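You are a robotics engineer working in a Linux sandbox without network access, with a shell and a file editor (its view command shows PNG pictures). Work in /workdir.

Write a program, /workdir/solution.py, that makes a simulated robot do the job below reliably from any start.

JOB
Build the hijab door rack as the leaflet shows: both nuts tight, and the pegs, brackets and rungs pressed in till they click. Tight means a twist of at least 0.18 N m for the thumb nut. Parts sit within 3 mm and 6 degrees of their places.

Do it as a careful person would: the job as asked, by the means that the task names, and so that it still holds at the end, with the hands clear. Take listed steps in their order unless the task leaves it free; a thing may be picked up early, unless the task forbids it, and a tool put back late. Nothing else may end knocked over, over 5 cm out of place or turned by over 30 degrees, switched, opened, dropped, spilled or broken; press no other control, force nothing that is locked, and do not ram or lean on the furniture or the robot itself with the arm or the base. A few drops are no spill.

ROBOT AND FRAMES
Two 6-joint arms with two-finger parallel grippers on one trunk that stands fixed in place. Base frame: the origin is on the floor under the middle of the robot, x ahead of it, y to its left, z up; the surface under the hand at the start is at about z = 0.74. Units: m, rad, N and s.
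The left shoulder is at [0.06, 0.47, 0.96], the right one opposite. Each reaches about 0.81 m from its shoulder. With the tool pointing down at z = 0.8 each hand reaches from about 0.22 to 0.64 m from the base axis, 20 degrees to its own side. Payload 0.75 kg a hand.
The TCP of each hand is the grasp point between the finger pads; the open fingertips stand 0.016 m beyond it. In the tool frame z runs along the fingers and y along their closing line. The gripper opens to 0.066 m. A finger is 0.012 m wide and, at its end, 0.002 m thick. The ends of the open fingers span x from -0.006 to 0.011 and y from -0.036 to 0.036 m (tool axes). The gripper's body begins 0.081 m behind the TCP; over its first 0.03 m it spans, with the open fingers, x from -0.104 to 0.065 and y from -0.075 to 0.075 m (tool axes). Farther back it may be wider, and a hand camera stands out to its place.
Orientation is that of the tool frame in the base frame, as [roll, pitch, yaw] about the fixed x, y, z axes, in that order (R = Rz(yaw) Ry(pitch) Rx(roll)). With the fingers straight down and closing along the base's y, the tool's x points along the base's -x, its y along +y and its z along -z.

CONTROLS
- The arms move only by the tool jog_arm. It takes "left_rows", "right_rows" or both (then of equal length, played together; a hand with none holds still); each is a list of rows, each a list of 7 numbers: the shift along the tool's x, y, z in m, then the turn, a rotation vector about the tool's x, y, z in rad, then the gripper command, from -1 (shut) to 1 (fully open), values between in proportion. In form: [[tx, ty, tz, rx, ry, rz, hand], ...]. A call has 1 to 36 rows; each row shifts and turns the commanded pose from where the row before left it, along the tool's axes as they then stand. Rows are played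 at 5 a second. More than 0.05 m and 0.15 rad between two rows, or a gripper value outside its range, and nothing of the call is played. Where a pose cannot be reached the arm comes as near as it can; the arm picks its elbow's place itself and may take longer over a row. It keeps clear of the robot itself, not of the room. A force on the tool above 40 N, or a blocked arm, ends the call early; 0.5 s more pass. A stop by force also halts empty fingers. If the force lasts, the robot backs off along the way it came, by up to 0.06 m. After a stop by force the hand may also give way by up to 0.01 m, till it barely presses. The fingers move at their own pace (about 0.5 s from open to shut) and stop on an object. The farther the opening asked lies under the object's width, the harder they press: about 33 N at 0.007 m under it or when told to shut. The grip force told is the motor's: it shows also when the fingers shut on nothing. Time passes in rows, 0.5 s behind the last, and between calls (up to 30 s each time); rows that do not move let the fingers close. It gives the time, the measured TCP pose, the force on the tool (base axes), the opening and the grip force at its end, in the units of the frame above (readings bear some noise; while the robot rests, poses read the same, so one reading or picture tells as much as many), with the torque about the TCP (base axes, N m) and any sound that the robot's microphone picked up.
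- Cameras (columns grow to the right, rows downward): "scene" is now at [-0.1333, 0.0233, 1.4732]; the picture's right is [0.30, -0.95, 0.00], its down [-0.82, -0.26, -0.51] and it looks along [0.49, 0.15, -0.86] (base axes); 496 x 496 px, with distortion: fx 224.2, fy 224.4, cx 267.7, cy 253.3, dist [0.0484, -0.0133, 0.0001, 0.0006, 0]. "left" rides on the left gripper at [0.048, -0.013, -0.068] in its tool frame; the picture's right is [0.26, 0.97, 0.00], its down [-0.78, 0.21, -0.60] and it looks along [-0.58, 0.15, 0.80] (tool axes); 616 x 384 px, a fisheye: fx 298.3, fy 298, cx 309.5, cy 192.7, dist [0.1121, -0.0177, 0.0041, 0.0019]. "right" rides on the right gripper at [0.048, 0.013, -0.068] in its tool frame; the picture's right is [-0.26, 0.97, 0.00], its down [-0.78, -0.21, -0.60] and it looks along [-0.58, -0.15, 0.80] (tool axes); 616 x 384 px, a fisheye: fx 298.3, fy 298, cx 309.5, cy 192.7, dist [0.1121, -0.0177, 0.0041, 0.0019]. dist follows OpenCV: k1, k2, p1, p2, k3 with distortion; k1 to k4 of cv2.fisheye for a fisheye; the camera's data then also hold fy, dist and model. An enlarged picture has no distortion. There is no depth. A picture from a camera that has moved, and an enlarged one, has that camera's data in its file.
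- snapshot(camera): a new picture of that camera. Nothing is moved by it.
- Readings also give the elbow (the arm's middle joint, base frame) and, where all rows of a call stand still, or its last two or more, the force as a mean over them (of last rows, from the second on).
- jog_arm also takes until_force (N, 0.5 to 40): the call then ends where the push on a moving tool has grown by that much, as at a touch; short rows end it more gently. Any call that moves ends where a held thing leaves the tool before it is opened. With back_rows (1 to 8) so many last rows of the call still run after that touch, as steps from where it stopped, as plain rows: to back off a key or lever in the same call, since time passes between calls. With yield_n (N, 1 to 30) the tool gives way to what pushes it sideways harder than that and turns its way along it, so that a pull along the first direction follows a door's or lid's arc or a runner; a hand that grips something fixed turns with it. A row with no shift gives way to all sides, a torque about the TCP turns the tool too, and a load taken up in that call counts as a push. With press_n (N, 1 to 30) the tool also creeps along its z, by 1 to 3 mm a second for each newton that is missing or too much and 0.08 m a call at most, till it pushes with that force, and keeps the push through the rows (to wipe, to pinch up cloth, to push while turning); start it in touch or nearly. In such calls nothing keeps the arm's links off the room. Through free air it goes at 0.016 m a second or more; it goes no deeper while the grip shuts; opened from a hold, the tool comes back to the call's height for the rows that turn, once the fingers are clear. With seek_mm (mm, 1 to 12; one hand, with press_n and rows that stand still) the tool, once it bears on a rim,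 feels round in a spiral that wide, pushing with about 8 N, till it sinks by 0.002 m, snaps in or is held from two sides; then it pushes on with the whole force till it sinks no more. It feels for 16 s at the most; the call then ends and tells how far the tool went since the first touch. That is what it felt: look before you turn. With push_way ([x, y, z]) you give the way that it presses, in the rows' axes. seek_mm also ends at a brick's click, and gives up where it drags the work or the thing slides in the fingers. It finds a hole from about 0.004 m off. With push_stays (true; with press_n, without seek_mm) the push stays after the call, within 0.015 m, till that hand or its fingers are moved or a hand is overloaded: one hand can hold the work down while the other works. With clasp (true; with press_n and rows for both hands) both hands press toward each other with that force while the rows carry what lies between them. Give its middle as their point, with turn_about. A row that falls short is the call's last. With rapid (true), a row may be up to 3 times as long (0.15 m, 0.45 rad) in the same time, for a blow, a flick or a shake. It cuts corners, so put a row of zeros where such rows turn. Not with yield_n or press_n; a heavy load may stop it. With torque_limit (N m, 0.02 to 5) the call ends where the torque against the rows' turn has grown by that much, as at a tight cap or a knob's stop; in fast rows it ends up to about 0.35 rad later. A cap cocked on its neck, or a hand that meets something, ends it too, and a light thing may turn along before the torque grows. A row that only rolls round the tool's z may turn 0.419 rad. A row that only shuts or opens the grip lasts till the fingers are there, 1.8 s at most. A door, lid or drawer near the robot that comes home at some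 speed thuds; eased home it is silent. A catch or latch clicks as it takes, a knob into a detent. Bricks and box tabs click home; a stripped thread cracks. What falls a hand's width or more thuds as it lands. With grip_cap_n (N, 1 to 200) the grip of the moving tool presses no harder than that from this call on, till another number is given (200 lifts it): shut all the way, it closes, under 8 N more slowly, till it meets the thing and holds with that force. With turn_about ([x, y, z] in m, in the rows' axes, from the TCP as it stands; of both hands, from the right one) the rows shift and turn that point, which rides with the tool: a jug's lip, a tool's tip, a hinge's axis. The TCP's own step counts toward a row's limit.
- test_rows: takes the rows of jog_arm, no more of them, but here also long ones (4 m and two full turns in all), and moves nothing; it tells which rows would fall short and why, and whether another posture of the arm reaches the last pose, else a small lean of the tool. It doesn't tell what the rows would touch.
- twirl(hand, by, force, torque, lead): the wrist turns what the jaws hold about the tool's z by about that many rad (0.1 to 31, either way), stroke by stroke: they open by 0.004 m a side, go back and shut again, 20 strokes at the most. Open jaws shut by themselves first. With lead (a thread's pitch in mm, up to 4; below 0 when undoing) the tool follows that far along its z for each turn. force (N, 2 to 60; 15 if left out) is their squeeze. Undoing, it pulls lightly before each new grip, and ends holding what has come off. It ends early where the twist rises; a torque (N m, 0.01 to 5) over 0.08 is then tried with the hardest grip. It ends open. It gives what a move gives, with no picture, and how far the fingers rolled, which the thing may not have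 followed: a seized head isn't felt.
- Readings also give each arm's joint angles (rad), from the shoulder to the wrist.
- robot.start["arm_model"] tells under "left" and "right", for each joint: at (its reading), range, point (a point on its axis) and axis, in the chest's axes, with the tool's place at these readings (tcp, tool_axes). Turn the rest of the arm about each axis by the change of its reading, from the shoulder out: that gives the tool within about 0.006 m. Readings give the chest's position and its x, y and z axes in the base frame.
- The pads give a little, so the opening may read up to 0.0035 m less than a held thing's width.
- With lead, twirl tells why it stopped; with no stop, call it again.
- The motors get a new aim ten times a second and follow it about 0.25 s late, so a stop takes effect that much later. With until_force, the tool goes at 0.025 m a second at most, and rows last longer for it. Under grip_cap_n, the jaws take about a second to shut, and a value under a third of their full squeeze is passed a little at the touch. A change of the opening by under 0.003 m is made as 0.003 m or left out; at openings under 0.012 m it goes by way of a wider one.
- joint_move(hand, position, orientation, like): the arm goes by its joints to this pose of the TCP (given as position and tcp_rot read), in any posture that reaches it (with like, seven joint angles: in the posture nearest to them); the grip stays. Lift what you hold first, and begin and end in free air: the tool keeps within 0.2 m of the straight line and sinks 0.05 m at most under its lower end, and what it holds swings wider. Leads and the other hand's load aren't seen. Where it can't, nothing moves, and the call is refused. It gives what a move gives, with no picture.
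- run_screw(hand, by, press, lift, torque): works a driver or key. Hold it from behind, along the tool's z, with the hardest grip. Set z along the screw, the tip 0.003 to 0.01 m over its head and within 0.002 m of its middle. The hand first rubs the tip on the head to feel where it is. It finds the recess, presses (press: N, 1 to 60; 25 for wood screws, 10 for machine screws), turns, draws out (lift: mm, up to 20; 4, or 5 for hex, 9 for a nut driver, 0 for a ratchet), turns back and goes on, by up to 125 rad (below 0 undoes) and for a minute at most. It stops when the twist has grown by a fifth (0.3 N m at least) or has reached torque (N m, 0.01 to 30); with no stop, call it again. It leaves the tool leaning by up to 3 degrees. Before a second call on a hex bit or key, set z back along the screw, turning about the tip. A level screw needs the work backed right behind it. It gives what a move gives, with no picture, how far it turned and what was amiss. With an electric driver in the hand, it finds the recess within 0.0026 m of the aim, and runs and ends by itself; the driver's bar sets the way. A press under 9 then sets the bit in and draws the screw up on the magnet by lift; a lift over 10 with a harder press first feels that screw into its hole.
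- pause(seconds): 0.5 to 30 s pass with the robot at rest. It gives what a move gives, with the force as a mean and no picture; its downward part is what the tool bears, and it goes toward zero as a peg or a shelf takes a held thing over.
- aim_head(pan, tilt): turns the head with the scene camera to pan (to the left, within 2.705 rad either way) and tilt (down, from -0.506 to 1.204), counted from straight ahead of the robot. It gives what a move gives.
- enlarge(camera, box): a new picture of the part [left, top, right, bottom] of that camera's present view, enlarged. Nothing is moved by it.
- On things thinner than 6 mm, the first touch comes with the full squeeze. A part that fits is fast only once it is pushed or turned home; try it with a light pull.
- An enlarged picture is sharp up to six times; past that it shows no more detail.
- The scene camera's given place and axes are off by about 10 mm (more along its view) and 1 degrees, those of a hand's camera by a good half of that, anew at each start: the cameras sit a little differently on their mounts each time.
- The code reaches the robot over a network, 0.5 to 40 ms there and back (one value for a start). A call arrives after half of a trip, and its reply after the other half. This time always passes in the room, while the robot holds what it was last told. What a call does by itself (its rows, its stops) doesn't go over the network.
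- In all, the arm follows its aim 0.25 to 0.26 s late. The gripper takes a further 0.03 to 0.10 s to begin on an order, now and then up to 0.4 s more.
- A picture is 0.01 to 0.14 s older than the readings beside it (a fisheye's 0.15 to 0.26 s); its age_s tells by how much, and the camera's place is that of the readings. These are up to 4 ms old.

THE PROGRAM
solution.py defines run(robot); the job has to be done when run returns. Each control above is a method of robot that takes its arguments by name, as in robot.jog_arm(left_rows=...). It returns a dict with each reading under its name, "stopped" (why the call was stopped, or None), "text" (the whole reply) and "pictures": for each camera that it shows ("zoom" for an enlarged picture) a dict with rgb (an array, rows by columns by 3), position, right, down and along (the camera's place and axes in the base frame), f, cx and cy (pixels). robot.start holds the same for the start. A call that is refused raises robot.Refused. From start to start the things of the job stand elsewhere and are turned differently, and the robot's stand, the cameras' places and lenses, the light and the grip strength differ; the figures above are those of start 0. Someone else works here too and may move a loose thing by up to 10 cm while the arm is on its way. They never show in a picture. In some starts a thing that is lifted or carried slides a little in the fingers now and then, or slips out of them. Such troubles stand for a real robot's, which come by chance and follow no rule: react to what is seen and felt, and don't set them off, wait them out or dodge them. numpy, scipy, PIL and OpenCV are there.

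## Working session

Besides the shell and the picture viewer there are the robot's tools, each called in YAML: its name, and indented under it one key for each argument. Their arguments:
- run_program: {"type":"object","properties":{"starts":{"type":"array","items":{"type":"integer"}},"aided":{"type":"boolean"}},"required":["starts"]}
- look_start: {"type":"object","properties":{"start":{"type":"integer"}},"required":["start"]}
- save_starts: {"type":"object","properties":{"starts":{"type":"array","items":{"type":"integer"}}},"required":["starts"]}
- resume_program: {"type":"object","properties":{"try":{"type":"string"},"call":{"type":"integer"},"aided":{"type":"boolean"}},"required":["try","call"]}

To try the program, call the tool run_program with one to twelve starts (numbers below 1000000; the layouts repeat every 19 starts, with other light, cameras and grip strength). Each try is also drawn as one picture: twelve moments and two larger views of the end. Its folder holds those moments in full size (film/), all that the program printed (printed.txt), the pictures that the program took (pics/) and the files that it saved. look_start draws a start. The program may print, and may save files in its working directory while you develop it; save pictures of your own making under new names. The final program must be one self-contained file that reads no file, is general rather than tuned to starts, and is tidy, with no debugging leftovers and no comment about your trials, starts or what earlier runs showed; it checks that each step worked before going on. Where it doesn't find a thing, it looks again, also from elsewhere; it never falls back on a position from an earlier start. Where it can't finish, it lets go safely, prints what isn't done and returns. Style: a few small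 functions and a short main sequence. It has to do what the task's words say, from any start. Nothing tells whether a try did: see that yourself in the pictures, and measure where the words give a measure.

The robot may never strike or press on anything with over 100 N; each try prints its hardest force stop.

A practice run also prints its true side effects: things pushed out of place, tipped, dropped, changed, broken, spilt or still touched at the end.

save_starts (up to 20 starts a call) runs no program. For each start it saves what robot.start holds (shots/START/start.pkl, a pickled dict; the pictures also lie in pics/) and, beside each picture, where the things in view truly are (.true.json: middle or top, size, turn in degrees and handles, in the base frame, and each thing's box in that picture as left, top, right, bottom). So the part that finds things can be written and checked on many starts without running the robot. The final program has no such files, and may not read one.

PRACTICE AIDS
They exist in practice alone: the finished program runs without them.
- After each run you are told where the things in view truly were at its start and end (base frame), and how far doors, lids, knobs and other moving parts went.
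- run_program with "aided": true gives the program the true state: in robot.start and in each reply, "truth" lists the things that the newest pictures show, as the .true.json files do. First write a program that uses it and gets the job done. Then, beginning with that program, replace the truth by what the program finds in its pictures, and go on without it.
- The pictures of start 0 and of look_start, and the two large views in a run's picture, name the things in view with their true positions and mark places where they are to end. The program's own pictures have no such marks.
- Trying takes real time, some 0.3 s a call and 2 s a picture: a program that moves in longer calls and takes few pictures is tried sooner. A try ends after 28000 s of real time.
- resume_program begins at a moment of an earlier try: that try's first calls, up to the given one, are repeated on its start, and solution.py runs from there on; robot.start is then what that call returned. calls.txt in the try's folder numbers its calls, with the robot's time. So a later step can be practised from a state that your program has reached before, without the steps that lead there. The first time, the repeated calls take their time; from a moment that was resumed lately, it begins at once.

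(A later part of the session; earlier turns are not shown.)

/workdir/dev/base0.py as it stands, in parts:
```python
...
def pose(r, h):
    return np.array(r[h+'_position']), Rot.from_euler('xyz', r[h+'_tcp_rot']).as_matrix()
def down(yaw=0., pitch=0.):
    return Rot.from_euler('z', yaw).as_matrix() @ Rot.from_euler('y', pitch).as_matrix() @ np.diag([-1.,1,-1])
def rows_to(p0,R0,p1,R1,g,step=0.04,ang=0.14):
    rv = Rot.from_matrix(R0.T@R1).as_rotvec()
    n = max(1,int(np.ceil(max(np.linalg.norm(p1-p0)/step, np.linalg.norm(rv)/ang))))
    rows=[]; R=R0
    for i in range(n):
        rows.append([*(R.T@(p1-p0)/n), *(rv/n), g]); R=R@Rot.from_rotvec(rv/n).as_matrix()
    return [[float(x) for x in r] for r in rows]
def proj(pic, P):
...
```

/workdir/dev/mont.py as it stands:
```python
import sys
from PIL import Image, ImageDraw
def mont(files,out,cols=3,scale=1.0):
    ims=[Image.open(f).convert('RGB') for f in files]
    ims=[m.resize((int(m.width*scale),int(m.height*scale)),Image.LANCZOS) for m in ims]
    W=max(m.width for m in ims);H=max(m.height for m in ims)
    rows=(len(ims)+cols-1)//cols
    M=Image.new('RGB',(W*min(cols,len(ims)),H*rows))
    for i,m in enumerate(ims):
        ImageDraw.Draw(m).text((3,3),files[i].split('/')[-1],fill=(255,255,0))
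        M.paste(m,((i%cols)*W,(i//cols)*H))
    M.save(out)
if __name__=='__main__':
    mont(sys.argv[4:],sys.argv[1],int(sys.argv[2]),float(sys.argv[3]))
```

View /workdir/pics/m.png

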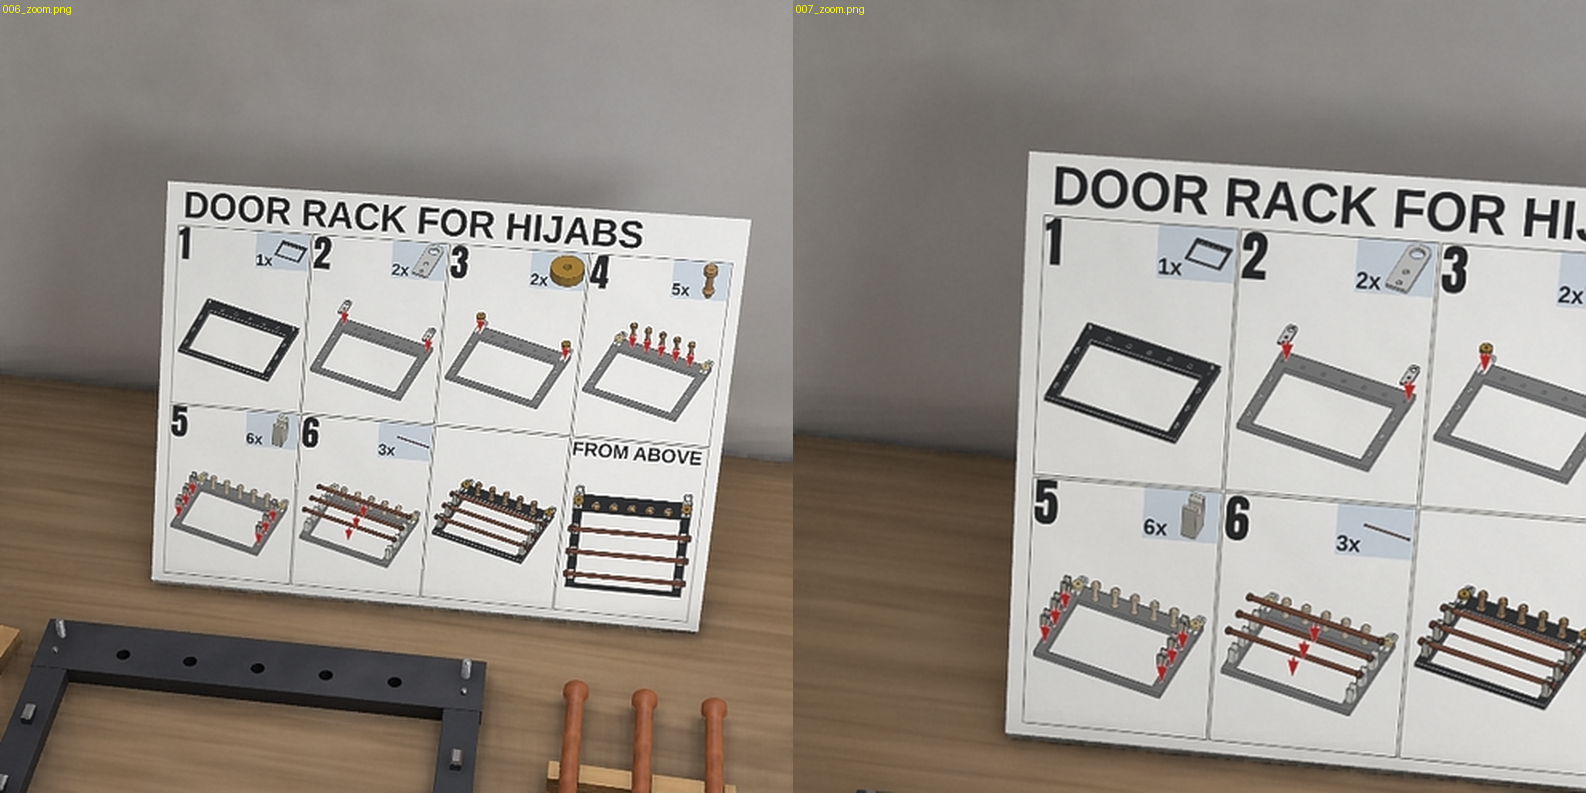

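View /workdir/pics/m2.png

```text
The path /workdir/pics/m2.png does not exist. Please provide a valid path.
```

```bash
cd /workdir; python3 dev/mont.py pics/m2.png 2 1.6 runs/004_start0/pics/0{08,09,10,11}_zoom.png
```

```text
(no output)
```

View /workdir/pics/m2.png

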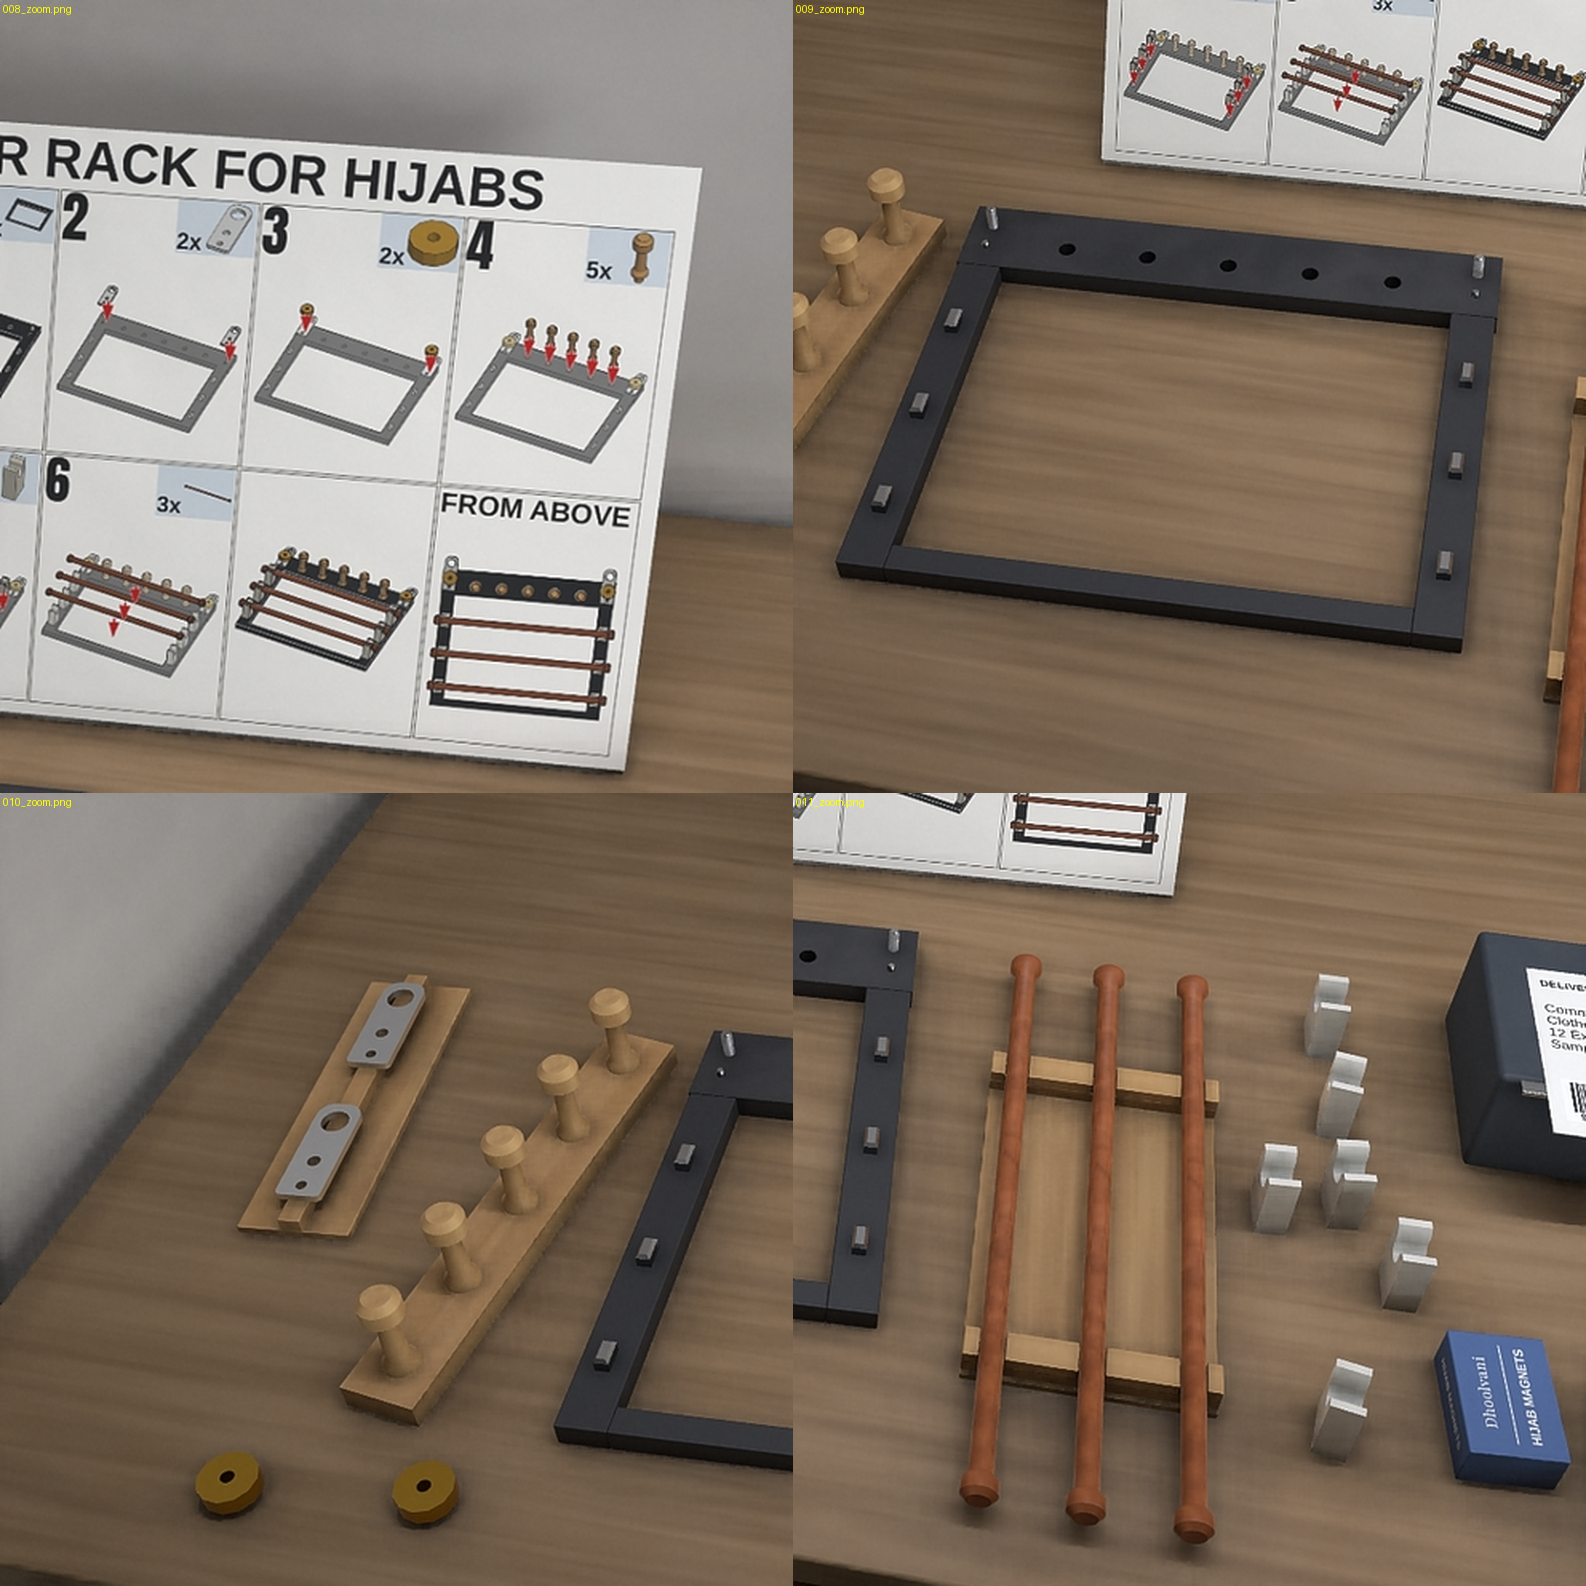

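```bash
cd /workdir; python3 - <<'EOF'
import json,pickle,numpy as np
for i in range(19):
    T=[]
    for c in ('scene','left','right'):
        for t in json.load(open(f'shots/{i}/pics/000_{c}.true.json'))['things']:
            if not any(t['name']==u['name'] and t['centre']==u['centre'] for u in T): T.append(t)
    s=pickle.load(open(f'shots/{i}/start.pkl','rb'))
    g=lambda n:[t for t in T if t['name']==n]
    f=g('rack frame')[0]
    print(i,'frame',f['centre'],f['yaw'],f['size'],'chest',s['chest position'], 'sh',s['arm_model']['left']['point'][1])
    print('   plates',[(t['centre'][:2],t['yaw']) for t in g('hanging plate')],'pegs',[t['centre'][:2] for t in g('scarf peg')][::3], 'rungs',[(t['centre'][:2],t['yaw']) for t in g('rung')][::2])
    print('   br',[(*t['centre'][:2],int(t['yaw'])) for t in g('rung bracket')], set(t['name'] for t in T)-{'rack frame','hanging plate','rung','rung bracket','scarf peg'})
EOF
```

```text
0 frame [0.501, 0.216, 0.755] -87.0 [0.328, 0.27, 0.03] chest [-0.0, -0.0001, 0.9598] sh [0.06, 0.47, 0.0]
   plates [([0.499, 0.559], -85.0), ([0.596, 0.568], -85.0)] pegs [[0.379, 0.457], [0.539, 0.435]] rungs [([0.455, -0.009], 1.0), ([0.456, -0.105], 1.0)]
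   br [(0.448, -0.211, -89), (0.359, -0.174, -100), (0.494, -0.184, -83), (0.483, -0.146, -86), (0.612, -0.178, -90), (0.554, -0.183, -98)] set()
1 frame [0.461, 0.211, 0.755] -89.0 [0.328, 0.27, 0.03] chest [0.0, 0.0001, 0.9599] sh [0.06, 0.47, 0.0]
   plates [([0.466, 0.555], -93.0), ([0.564, 0.549], -93.0)] pegs [[0.397, 0.435], [0.559, 0.437]] rungs [([0.462, 0.008], -1.0), ([0.46, -0.088], -1.0)]
   br [(0.307, -0.131, -65), (0.453, -0.204, -71), (0.513, -0.188, -54), (0.457, -0.157, -98), (0.59, -0.182, -78), (0.576, -0.132, -87)] set()
2 frame [0.441, 0.232, 0.755] -87.0 [0.328, 0.27, 0.03] chest [-0.0, 0.0, 0.9601] sh [0.06, 0.47, 0.0]
   plates [([0.539, 0.539], -90.0), ([0.637, 0.539], -90.0)] pegs [[0.323, 0.461], [0.485, 0.46]] rungs [([0.453, 0.018], 1.0), ([0.455, -0.078], 1.0)]
   br [(0.331, -0.17, -114), (0.39, -0.148, -64), (0.313, -0.125, -103), (0.464, -0.152, -77), (0.552, -0.158, -63), (0.62, -0.131, -51)] set()
3 frame [0.458, 0.213, 0.755] -85.0 [0.328, 0.27, 0.03] chest [0.0001, 0.0001, 0.9599] sh [0.06, 0.47, 0.0]
   plates [([0.482, 0.528], -77.0), ([0.578, 0.55], -77.0)] pegs [[0.317, 0.443], [0.479, 0.433]] rungs [([0.518, 0.003], -2.0), ([0.514, -0.093], -2.0)]
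   br [(0.301, -0.173, -61), (0.409, -0.187, -69), (0.352, -0.168, -97), (0.486, -0.157, -104), (0.559, -0.165, -76), (0.657, -0.17, -85)] set()
4 frame [0.488, 0.224, 0.755] -91.0 [0.328, 0.27, 0.03] chest [0.0001, 0.0001, 0.9601] sh [0.06, 0.47, 0.0]
   plates [([0.492, 0.543], -77.0), ([0.587, 0.565], -77.0)] pegs [[0.356, 0.443], [0.518, 0.445]] rungs [([0.569, 0.02], -1.0), ([0.568, -0.075], -1.0)]
   br [(0.288, -0.102, -116), (0.297, -0.148, -110), (0.353, -0.17, -91), (0.416, -0.176, -132), (0.466, -0.197, -102), (0.592, -0.159, -114)] set()
5 frame [0.484, 0.203, 0.755] -87.0 [0.328, 0.27, 0.03] chest [0.0001, 0.0, 0.9599] sh [0.06, 0.47, 0.0]
   plates [([0.461, 0.574], -84.0), ([0.559, 0.584], -84.0)] pegs [[0.344, 0.463], [0.506, 0.458]] rungs [([0.465, 0.003], 0.0), ([0.465, -0.093], 0.0)]
   br [(0.324, -0.189, -128), (0.399, -0.193, -118), (0.375, -0.138, -55), (0.557, -0.182, -111), (0.661, -0.162, -100), (0.616, -0.172, -103)] set()
6 frame [0.464, 0.217, 0.755] -96.0 [0.328, 0.27, 0.03] chest [0.0, 0.0002, 0.96] sh [0.06, 0.47, 0.0]
   plates [([0.489, 0.575], -94.0), ([0.587, 0.568], -94.0)] pegs [[0.368, 0.442], [0.53, 0.451]] rungs [([0.438, -0.006], 3.0), ([0.442, -0.102], 3.0)]
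   br [(0.33, -0.185, -101), (0.377, -0.187, -83), (0.422, -0.176, -104), (0.499, -0.15, -73), (0.663, -0.085, -87), (0.621, -0.193, -55)] set()
7 frame [0.462, 0.219, 0.755] -85.0 [0.328, 0.27, 0.03] chest [-0.0002, 0.0001, 0.9602] sh [0.06, 0.47, 0.0]
   plates [([0.494, 0.565], -91.0), ([0.592, 0.563], -91.0)] pegs [[0.308, 0.454], [0.469, 0.441]] rungs [([0.44, -0.006], -1.0), ([0.438, -0.102], -1.0)]
   br [(0.291, -0.162, -98), (0.375, -0.174, -92), (0.443, -0.181, -70), (0.508, -0.167, -95), (0.673, -0.136, -125), (0.621, -0.166, -94)] set()
8 frame [0.508, 0.222, 0.755] -92.0 [0.328, 0.27, 0.03] chest [0.0, 0.0002, 0.9599] sh [0.06, 0.47, 0.0]
   plates [([0.591, 0.542], -92.0), ([0.689, 0.539], -92.0)] pegs [[0.381, 0.456], [0.542, 0.449]] rungs [([0.447, 0.013], -4.0), ([0.441, -0.082], -4.0)]
   br [(0.359, -0.18, -80), (0.293, -0.147, -87), (0.454, -0.165, -64), (0.399, -0.137, -73), (0.519, -0.17, -72), (0.634, -0.156, -115)] set()
9 frame [0.453, 0.222, 0.755] -80.0 [0.328, 0.27, 0.03] chest [-0.0001, -0.0, 0.9599] sh [0.06, 0.47, 0.0]
   plates [([0.46, 0.564], -92.0), ([0.558, 0.561], -92.0)] pegs [[0.368, 0.458], [0.529, 0.45]] rungs [([0.475, -0.002], 0.0), ([0.475, -0.098], 0.0)]
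   br [(0.307, -0.176, -66), (0.442, -0.192, -54), (0.453, -0.146, -95), (0.386, -0.148, -58), (0.49, -0.19, -98), (0.513, -0.153, -105)] set()
10 frame [0.49, 0.227, 0.755] -92.0 [0.328, 0.27, 0.03] chest [0.0, -0.0001, 0.9599] sh [0.06, 0.47, 0.0]
   plates [([0.524, 0.551], -97.0), ([0.622, 0.54], -97.0)] pegs [[0.293, 0.461], [0.454, 0.442]] rungs [([0.447, -0.008], 0.0), ([0.447, -0.104], 0.0)]
   br [(0.358, -0.183, -90), (0.43, -0.183, -96), (0.445, -0.143, -86), (0.52, -0.191, -93), (0.665, -0.127, -76), (0.64, -0.172, -89)] set()
11 frame [0.513, 0.209, 0.755] -90.0 [0.328, 0.27, 0.03] chest [0.0, -0.0002, 0.9602] sh [0.06, 0.47, 0.0]
   plates [([0.507, 0.588], -107.0), ([0.601, 0.559], -107.0)] pegs [[0.289, 0.454], [0.451, 0.45]] rungs [([0.472, 0.008], -1.0), ([0.47, -0.088], -1.0)]
   br [(0.376, -0.193, -98), (0.379, -0.152, -74), (0.454, -0.15, -50), (0.516, -0.194, -78), (0.47, -0.193, -98), (0.552, -0.133, -118)] set()
12 frame [0.487, 0.218, 0.755] -99.0 [0.328, 0.27, 0.03] chest [0.0001, 0.0002, 0.9601] sh [0.06, 0.47, 0.0]
   plates [([0.495, 0.564], -92.0), ([0.593, 0.561], -92.0)] pegs [[0.317, 0.463], [0.479, 0.458]] rungs [([0.5, 0.004], 1.0), ([0.501, -0.092], 1.0)]
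   br [(0.297, -0.078, -114), (0.502, -0.207, -75), (0.562, -0.182, -57), (0.497, -0.152, -112), (0.542, -0.143, -91), (0.671, -0.16, -63)] set()
13 frame [0.469, 0.211, 0.755] -95.0 [0.328, 0.27, 0.03] chest [-0.0001, 0.0001, 0.96] sh [0.06, 0.47, 0.0]
   plates [([0.462, 0.542], -85.0), ([0.559, 0.551], -85.0)] pegs [[0.368, 0.442], [0.53, 0.443]] rungs [([0.465, 0.003], 0.0), ([0.465, -0.093], 0.0)]
   br [(0.314, -0.178, -89), (0.344, -0.14, -94), (0.407, -0.137, -54), (0.434, -0.188, -106), (0.671, -0.124, -58), (0.677, -0.163, -92)] set()
14 frame [0.414, 0.199, 0.755] -89.0 [0.328, 0.27, 0.03] chest [0.0001, 0.0001, 0.9598] sh [0.06, 0.47, 0.0]
   plates [([0.479, 0.568], -90.0), ([0.577, 0.567], -90.0)] pegs [[0.408, 0.435], [0.57, 0.426]] rungs [([0.465, 0.003], 0.0), ([0.465, -0.093], 0.0)]
   br [(0.302, -0.131, -126), (0.408, -0.191, -98), (0.517, -0.184, -106), (0.404, -0.145, -120), (0.564, -0.193, -98), (0.603, -0.136, -110)] set()
15 frame [0.411, 0.178, 0.755] -89.0 [0.328, 0.27, 0.03] chest [-0.0, -0.0, 0.96] sh [0.06, 0.47, 0.0]
   plates [([0.427, 0.507], -66.0), ([0.516, 0.547], -66.0)] pegs [[0.342, 0.389], [0.504, 0.385]] rungs [([0.455, -0.032], 4.0), ([0.462, -0.128], 4.0)]
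   br [(0.319, -0.231, -84), (0.315, -0.192, -100), (0.391, -0.203, -88), (0.44, -0.199, -109), (0.513, -0.222, -79), (0.687, -0.184, -121)] set()
16 frame [0.519, 0.223, 0.755] -92.0 [0.328, 0.27, 0.03] chest [0.0001, 0.0002, 0.9602] sh [0.06, 0.47, 0.0]
   plates [([0.476, 0.545], -80.0), ([0.573, 0.562], -80.0)] pegs [[0.355, 0.449], [0.517, 0.449]] rungs [([0.464, 0.0], -2.0), ([0.461, -0.096], -2.0)]
   br [(0.338, -0.19, -127), (0.428, -0.183, -92), (0.442, -0.144, -80), (0.502, -0.167, -104), (0.664, -0.073, -94), (0.559, -0.192, -94)] set()
17 frame [0.486, 0.226, 0.755] -92.0 [0.328, 0.27, 0.03] chest [-0.0002, 0.0001, 0.96] sh [0.06, 0.47, 0.0]
   plates [([0.488, 0.567], -99.0), ([0.585, 0.552], -99.0)] pegs [[0.367, 0.436], [0.528, 0.451]] rungs [([0.49, 0.027], 1.0), ([0.491, -0.069], 1.0)]
   br [(0.298, -0.153, -129), (0.47, -0.201, -109), (0.349, -0.15, -64), (0.507, -0.163, -77), (0.598, -0.181, -97), (0.531, -0.208, -95)] set()
18 frame [0.427, 0.226, 0.755] -82.0 [0.328, 0.27, 0.03] chest [-0.0001, 0.0, 0.9599] sh [0.06, 0.47, 0.0]
   plates [([0.525, 0.58], -101.0), ([0.621, 0.56], -101.0)] pegs [[0.352, 0.453], [0.514, 0.456]] rungs [([0.445, -0.002], 5.0), ([0.453, -0.098], 5.0)]
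   br [(0.293, -0.174, -110), (0.503, -0.19, -116), (0.35, -0.156, -122), (0.474, -0.15, -95), (0.667, -0.04, -67), (0.672, -0.164, -88)] set()
```

```bash
cd /workdir; cat dev/base0.py - > solution.py <<'EOF'
import pickle,time
def run(robot):
    r = robot.start
    log=[]
    def go(h,p,R,g=1):
        nonlocal r
        r = robot.jog_arm(**{h+'_rows':rows_to(*pose(r,h),np.array(p),R,g)+[[0,0,0,0,0,0,g]]})
        q,Q=pose(r,h)
        print(h,p,'err',np.round((q-p)*1000,1),np.round(np.degrees(Rot.from_matrix(Q@R.T).as_rotvec()),1),r['stopped'],r['time_s'])
    def look(h,P,w):
        pic=robot.snapshot(camera=h)['pictures'][h]
        for Q in P:
            u,v=proj(pic,Q)
            try:
                z=robot.enlarge(camera=h, box=[int(u-w*1.6),int(v-w),int(u+w*1.6),int(v+w)])
                print(z['text'],z['pictures']['zoom']['rgb'].shape)
            except robot.Refused as e: print('ref',e)
    t=time.time()
    go('left',[0.50,0.56,0.86],down()); look('left',[[0.499,0.559,0.755]],60)
    go('left',[0.33,0.50,0.86],down()); look('left',[[0.379,0.457,0.773]],60)
    go('left',[0.58,0.35,0.86],down()); look('left',[[0.615,0.37,0.755]],50)
    go('left',[0.57,0.29,0.81],down()); look('left',[[0.605,0.27,0.755],[0.615,0.37,0.755]],50)
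    go('left',[0.45,0.35,0.81],down()); look('left',[[0.47,0.365,0.755]],50)
    go('left',[0.45,0.25,0.95],down()); look('left',[],50)
    print(time.time()-t)
    for d in [[0,0,0]]*3+[[.001,0,0]]*6+[[-.001,0,0]]*6+[[0,.001,0]]*6+[[0,-.001,0]]*6+[[0,0,.001]]*6+[[0,0,-.001]]*6:
        p0,R0=pose(r,'left')
        r=robot.jog_arm(left_rows=[[*d,0,0,0,1]])
        p1,R1=pose(r,'left')
        print(d,np.round(R0.T@(p1-p0)*1000,1),np.round(np.degrees(Rot.from_matrix(R0.T@R1).as_rotvec()),2),r['left_contact_force'],r['time_s'])
    print(time.time()-t)
    go('right',[0.33,-0.2,0.95],down()); 
    go('right',[0.33,-0.2,0.83],down()); look('right',[[0.359,-0.174,0.761]],60)
    go('right',[0.33,-0.15,0.85],down(1.2)); look('right',[[0.359,-0.174,0.761],[0.3,-0.1,0.76]],60)
    print(time.time()-t)
EOF
```

```text
(no output)
```

run_program:
  starts: [0]
  aided: true

```text
start 0: the program ran to its end; ended at 46 s after 65 calls; force stops 0; side effects: none; picture: runs/005_start0/film.png
truly, at the start (base frame, m): rack frame middle [0.501, 0.216, 0.755], turned -87.0 degrees; hanging plate middle [0.499, 0.559, 0.755], turned -85.0 degrees; hanging plate middle [0.596, 0.568, 0.755], turned -85.0 degrees; rung bracket middle [0.448, -0.211, 0.761], turned -89.0 degrees; rung bracket middle [0.359, -0.174, 0.761], turned -100.0 degrees; rung bracket middle [0.494, -0.184, 0.761], turned -83.0 degrees; rung bracket middle [0.483, -0.146, 0.761], turned -86.0 degrees; rung bracket middle [0.612, -0.178, 0.761], turned -90.0 degrees; rung bracket middle [0.554, -0.183, 0.761], turned -98.0 degrees; rung middle [0.455, -0.009, 0.759], turned 1.0 degrees; rung middle [0.456, -0.057, 0.759], turned 1.0 degrees; rung middle [0.456, -0.105, 0.759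], turned 1.0 degrees; scarf peg middle [0.379, 0.457, 0.773], turned 82.0 degrees; scarf peg middle [0.432, 0.45, 0.773], turned 82.0 degrees; scarf peg middle [0.486, 0.442, 0.773], turned 82.0 degrees; scarf peg middle [0.539, 0.435, 0.773], turned 82.0 degrees
truly, at the end (base frame, m): rack frame middle [0.501, 0.216, 0.755], turned -87.0 degrees; hanging plate middle [0.499, 0.559, 0.755], turned -85.0 degrees; hanging plate middle [0.596, 0.568, 0.755], turned -85.0 degrees; rung bracket middle [0.448, -0.211, 0.761], turned -89.0 degrees; rung bracket middle [0.359, -0.174, 0.761], turned -100.0 degrees; rung bracket middle [0.494, -0.184, 0.761], turned -83.0 degrees; rung bracket middle [0.483, -0.146, 0.761], turned -86.0 degrees; rung bracket middle [0.612, -0.178, 0.761], turned -90.0 degrees; rung bracket middle [0.554, -0.183, 0.761], turned -98.0 degrees; rung middle [0.455, -0.009, 0.759], turned 1.0 degrees; rung middle [0.456, -0.057, 0.759], turned 1.0 degrees; rung middle [0.456, -0.105, 0.759], turned 1.0 degrees; scarf peg middle [0.379, 0.457, 0.773], turned 82.0 degrees; scarf peg middle [0.432, 0.45, 0.773], turned 82.0 degrees; scarf peg middle [0.486, 0.442, 0.773], turned 82.0 degrees; scarf peg middle [0.539, 0.435, 0.773], turned 82.0 degrees
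2
[-0.001, 0, 0] [ 0.5 -0.1 -0.1] [0. 0. 0.] [3.8, -2.4, -0.8] 19.0
[-0.001, 0, 0] [ 0.  -0.1 -0.1] [0. 0. 0.] [3.3, -1.9, -0.8] 19.7
[-0.001, 0, 0] [ 0.   0.  -0.1] [0. 0. 0.] [-1.1, -0.1, -1.2] 20.4
[-0.001, 0, 0] [ 0.   0.  -0.1] [-0.   -0.11 -0.  ] [-2.7, 1.8, -1.1] 21.2
[-0.001, 0, 0] [-0.4 -0.7 -0.8] [0. 0. 0.] [-2.9, 2.7, -2.4] 21.9
[-0.001, 0, 0] [-0.6 -0.  -0.8] [ 0.11 -0.23  0.  ] [-3.5, 2.2, -1.2] 22.6
[0, 0.001, 0] [-0.2 -0.1 -0.2] [0. 0. 0.] [-4.0, 2.3, -1.7] 23.4
[0, 0.001, 0] [-0.1 -0.  -0.1] [0. 0. 0.] [-3.6, 3.0, -1.6] 24.1
[0, 0.001, 0] [-0.  -0.  -0.1] [0. 0. 0.] [-0.4, 0.9, -0.8] 24.8
[0, 0.001, 0] [-1.   1.2 -0.2] [0. 0. 0.] [-0.7, 0.3, -0.9] 25.6
[0, 0.001, 0] [-0.  -0.  -0.1] [0. 0. 0.] [2.8, -1.4, -0.1] 26.3
[0, 0.001, 0] [-0.6  1.5  0. ] [ 0.11 -0.06  0.  ] [4.4, -2.5, 0.6] 27.0
[0, -0.001, 0] [0.4 0.  0.6] [-0.11  0.06 -0.  ] [1.2, -0.9, -0.4] 27.8
[0, -0.001, 0] [0. 0. 0.] [0. 0. 0.] [1.6, -0.5, -0.6] 28.5
[0, -0.001, 0] [-0.  -0.  -0.1] [0. 0. 0.] [1.2, -0.5, -1.6] 29.2
[0, -0.001, 0] [ 0.1  0.1 -0.1] [-0.    0.11 -0.  ] [-1.7, 1.1, -1.1] 29.9
[0, -0.001, 0] [ 0.  -0.1 -0.1] [0. 0. 0.] [-0.8, 1.4, -1.0] 30.7
[0, -0.001, 0] [ 0.1 -0.4  0. ] [ 0.   -0.11  0.  ] [-1.8, 0.9, -1.0] 31.4
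[0, 0, 0.001] [ 0.1 -0.3 -0.3] [0. 0. 0.] [-0.9, 0.4, 0.3] 32.1
[0, 0, 0.001] [-0.2 -0.6  0. ] [ 0.11 -0.06  0.  ] [-0.9, 1.2, -0.4] 32.9
[0, 0, 0.001] [-0.5 -0.3 -0.1] [ 0.11 -0.23  0.  ] [1.1, 1.0, 0.7] 33.6
[0, 0, 0.001] [-0.3 -0.4  0.1] [ 0.06 -0.06  0.06] [0.5, 0.9, 1.0] 34.4
[0, 0, 0.001] [-0.5 -0.4  0.1] [ 0.11 -0.23 -0.06] [1.9, -0.5, 1.9] 35.1
[0, 0, 0.001] [-0.5 -0.4  0.4] [-0.   -0.11  0.  ] [0.9, -0.1, 1.7] 35.8
[0, 0, -0.001] [0.1 0.  0.1] [0. 0. 0.] [0.6, 0.0, 0.5] 36.5
[0, 0, -0.001] [0.  0.  0.1] [0. 0. 0.] [-0.7, 0.8, 1.2] 37.3
[0, 0, -0.001] [0.3 0.1 0.1] [ 0.    0.11 -0.  ] [-0.8, 0.2, 0.3] 38.0
[0, 0, -0.001] [ 1.   0.8 -0. ] [-0.17  0.29 -0.  ] [-1.6, 0.9, -0.2] 38.8
[0, 0, -0.001] [ 1.   0.2 -0. ] [-0.17  0.34  0.06] [-2.2, 1.0, -1.1] 39.5
[0, 0, -0.001] [ 0.1 -0.  -0.9] [0. 0. 0.] [-4.2, 3.1, -2.0] 40.2
39.49641251564026
right [0.33, -0.2, 0.95] err [-1.1  3.5 -1.8] [ 0.1  0.3 -0.3] None 42.0
right [0.33, -0.2, 0.83] err [3.5 0.4 8.6] [ 1.  -0.9  0.3] None 43.3
2.93 times; it has an f, cx and cy of its own (616, 616, 3)
right [0.33, -0.15, 0.85] err [-1.4 -6.5 -4.9] [-0.7  0.4 -0.7] None 45.9
2.84 times; it has an f, cx and cy of its own (616, 616, 3)
2.79 times; it has an f, cx and cy of its own (616, 616, 3)
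48.03887677192688
```

```bash
cd /workdir; ls runs/005_start0/pics/*png
```

```text
runs/005_start0/pics/000_left.png
runs/005_start0/pics/000_right.png
runs/005_start0/pics/000_scene.png
runs/005_start0/pics/002_left.png
runs/005_start0/pics/003_zoom.png
runs/005_start0/pics/005_left.png
runs/005_start0/pics/006_zoom.png
runs/005_start0/pics/009_left.png
runs/005_start0/pics/010_zoom.png
runs/005_start0/pics/012_left.png
runs/005_start0/pics/013_zoom.png
runs/005_start0/pics/014_zoom.png
runs/005_start0/pics/016_left.png
runs/005_start0/pics/017_zoom.png
runs/005_start0/pics/019_left.png
runs/005_start0/pics/068_right.png
runs/005_start0/pics/069_zoom.png
runs/005_start0/pics/071_right.png
runs/005_start0/pics/072_zoom.png
runs/005_start0/pics/073_zoom.png
```

```bash
cd /workdir; head -32 runs/005_start0/printed.txt; P=runs/005_start0/pics; python3 dev/mont.py pics/m.png 3 0.85 $P/0{02,05,09,12,16,19}_left.png $P/0{68,71}_right.png; python3 dev/mont.py pics/m2.png 3 0.85 $P/*zoom.png
```

```text
left [0.5, 0.56, 0.86] err [-1.8 -4.2 -4. ] [-0.6  0.8  0.1] None 2.8
2.91 times; it has an f, cx and cy of its own (616, 616, 3)
left [0.33, 0.5, 0.86] err [6.  2.9 0.6] [-0.2 -0.4  0.1] None 4.6
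2.81 times; it has an f, cx and cy of its own (616, 616, 3)
left [0.58, 0.35, 0.86] err [-5.9 -0.2 -3.5] [ 0.6  0.2 -0.3] None 7.0
3.71 times; it has an f, cx and cy of its own (616, 616, 3)
left [0.57, 0.29, 0.81] err [-0.8 -2.   2.5] [ 0.3 -0.1 -0.3] None 8.2
3.65 times; it has an f, cx and cy of its own (616, 616, 3)
3.33 times; it has an f, cx and cy of its own (616, 616, 3)
left [0.45, 0.35, 0.81] err [  3.    0.3 -10.4] [0.  0.3 0.3] None 9.8
3.72 times; it has an f, cx and cy of its own (616, 616, 3)
left [0.45, 0.25, 0.95] err [-0.5  5.   1.9] [0.3 0.7 0.1] None 11.6
19.760737895965576
[0, 0, 0] [-0.2 -0.1 -0.3] [ 0.   -0.06 -0.  ] [2.0, -0.7, -1.8] 12.4
[0, 0, 0] [ 0.  -0.1 -0.2] [0. 0. 0.] [1.4, -0.7, -2.3] 13.1
[0, 0, 0] [-0.1 -0.2 -0.3] [0. 0. 0.] [2.3, -0.8, -1.5] 13.8
[0.001, 0, 0] [-0.7 -0.7 -0.6] [ 0.23 -0.34 -0.12] [5.4, -1.0, 0.3] 14.6
[0.001, 0, 0] [ 1.  -0.6 -1.2] [ 0.07 -0.29 -0.11] [6.2, -2.8, -0.2] 15.3
[0.001, 0, 0] [ 1.4  0.1 -0.2] [0. 0. 0.] [6.1, -3.5, 0.2] 16.0
[0.001, 0, 0] [1.3 0.1 0.9] [0.   0.11 0.  ] [6.2, -2.8, 1.0] 16.8
[0.001, 0, 0] [ 1.2  0.  -0.4] [0. 0. 0.] [6.4, -3.0, 0.9] 17.5
[0.001, 0, 0] [0.9 0.4 0. ] [0. 0. 0.] [5.5, -2.0, 0.6] 18.2
[-0.001, 0, 0] [ 0.5 -0.1 -0.1] [0. 0. 0.] [3.8, -2.4, -0.8] 19.0
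[-0.001, 0, 0] [ 0.  -0.1 -0.1] [0. 0. 0.] [3.3, -1.9, -0.8] 19.7
[-0.001, 0, 0] [ 0.   0.  -0.1] [0. 0. 0.] [-1.1, -0.1, -1.2] 20.4
[-0.001, 0, 0] [ 0.   0.  -0.1] [-0.   -0.11 -0.  ] [-2.7, 1.8, -1.1] 21.2
[-0.001, 0, 0] [-0.4 -0.7 -0.8] [0. 0. 0.] [-2.9, 2.7, -2.4] 21.9
[-0.001, 0, 0] [-0.6 -0.  -0.8] [ 0.11 -0.23  0.  ] [-3.5, 2.2, -1.2] 22.6
[0, 0.001, 0] [-0.2 -0.1 -0.2] [0. 0. 0.] [-4.0, 2.3, -1.7] 23.4
[0, 0.001, 0] [-0.1 -0.  -0.1] [0. 0. 0.] [-3.6, 3.0, -1.6] 24.1
[0, 0.001, 0] [-0.  -0.  -0.1] [0. 0. 0.] [-0.4, 0.9, -0.8] 24.8
[0, 0.001, 0] [-1.   1.2 -0.2] [0. 0. 0.] [-0.7, 0.3, -0.9] 25.6
```

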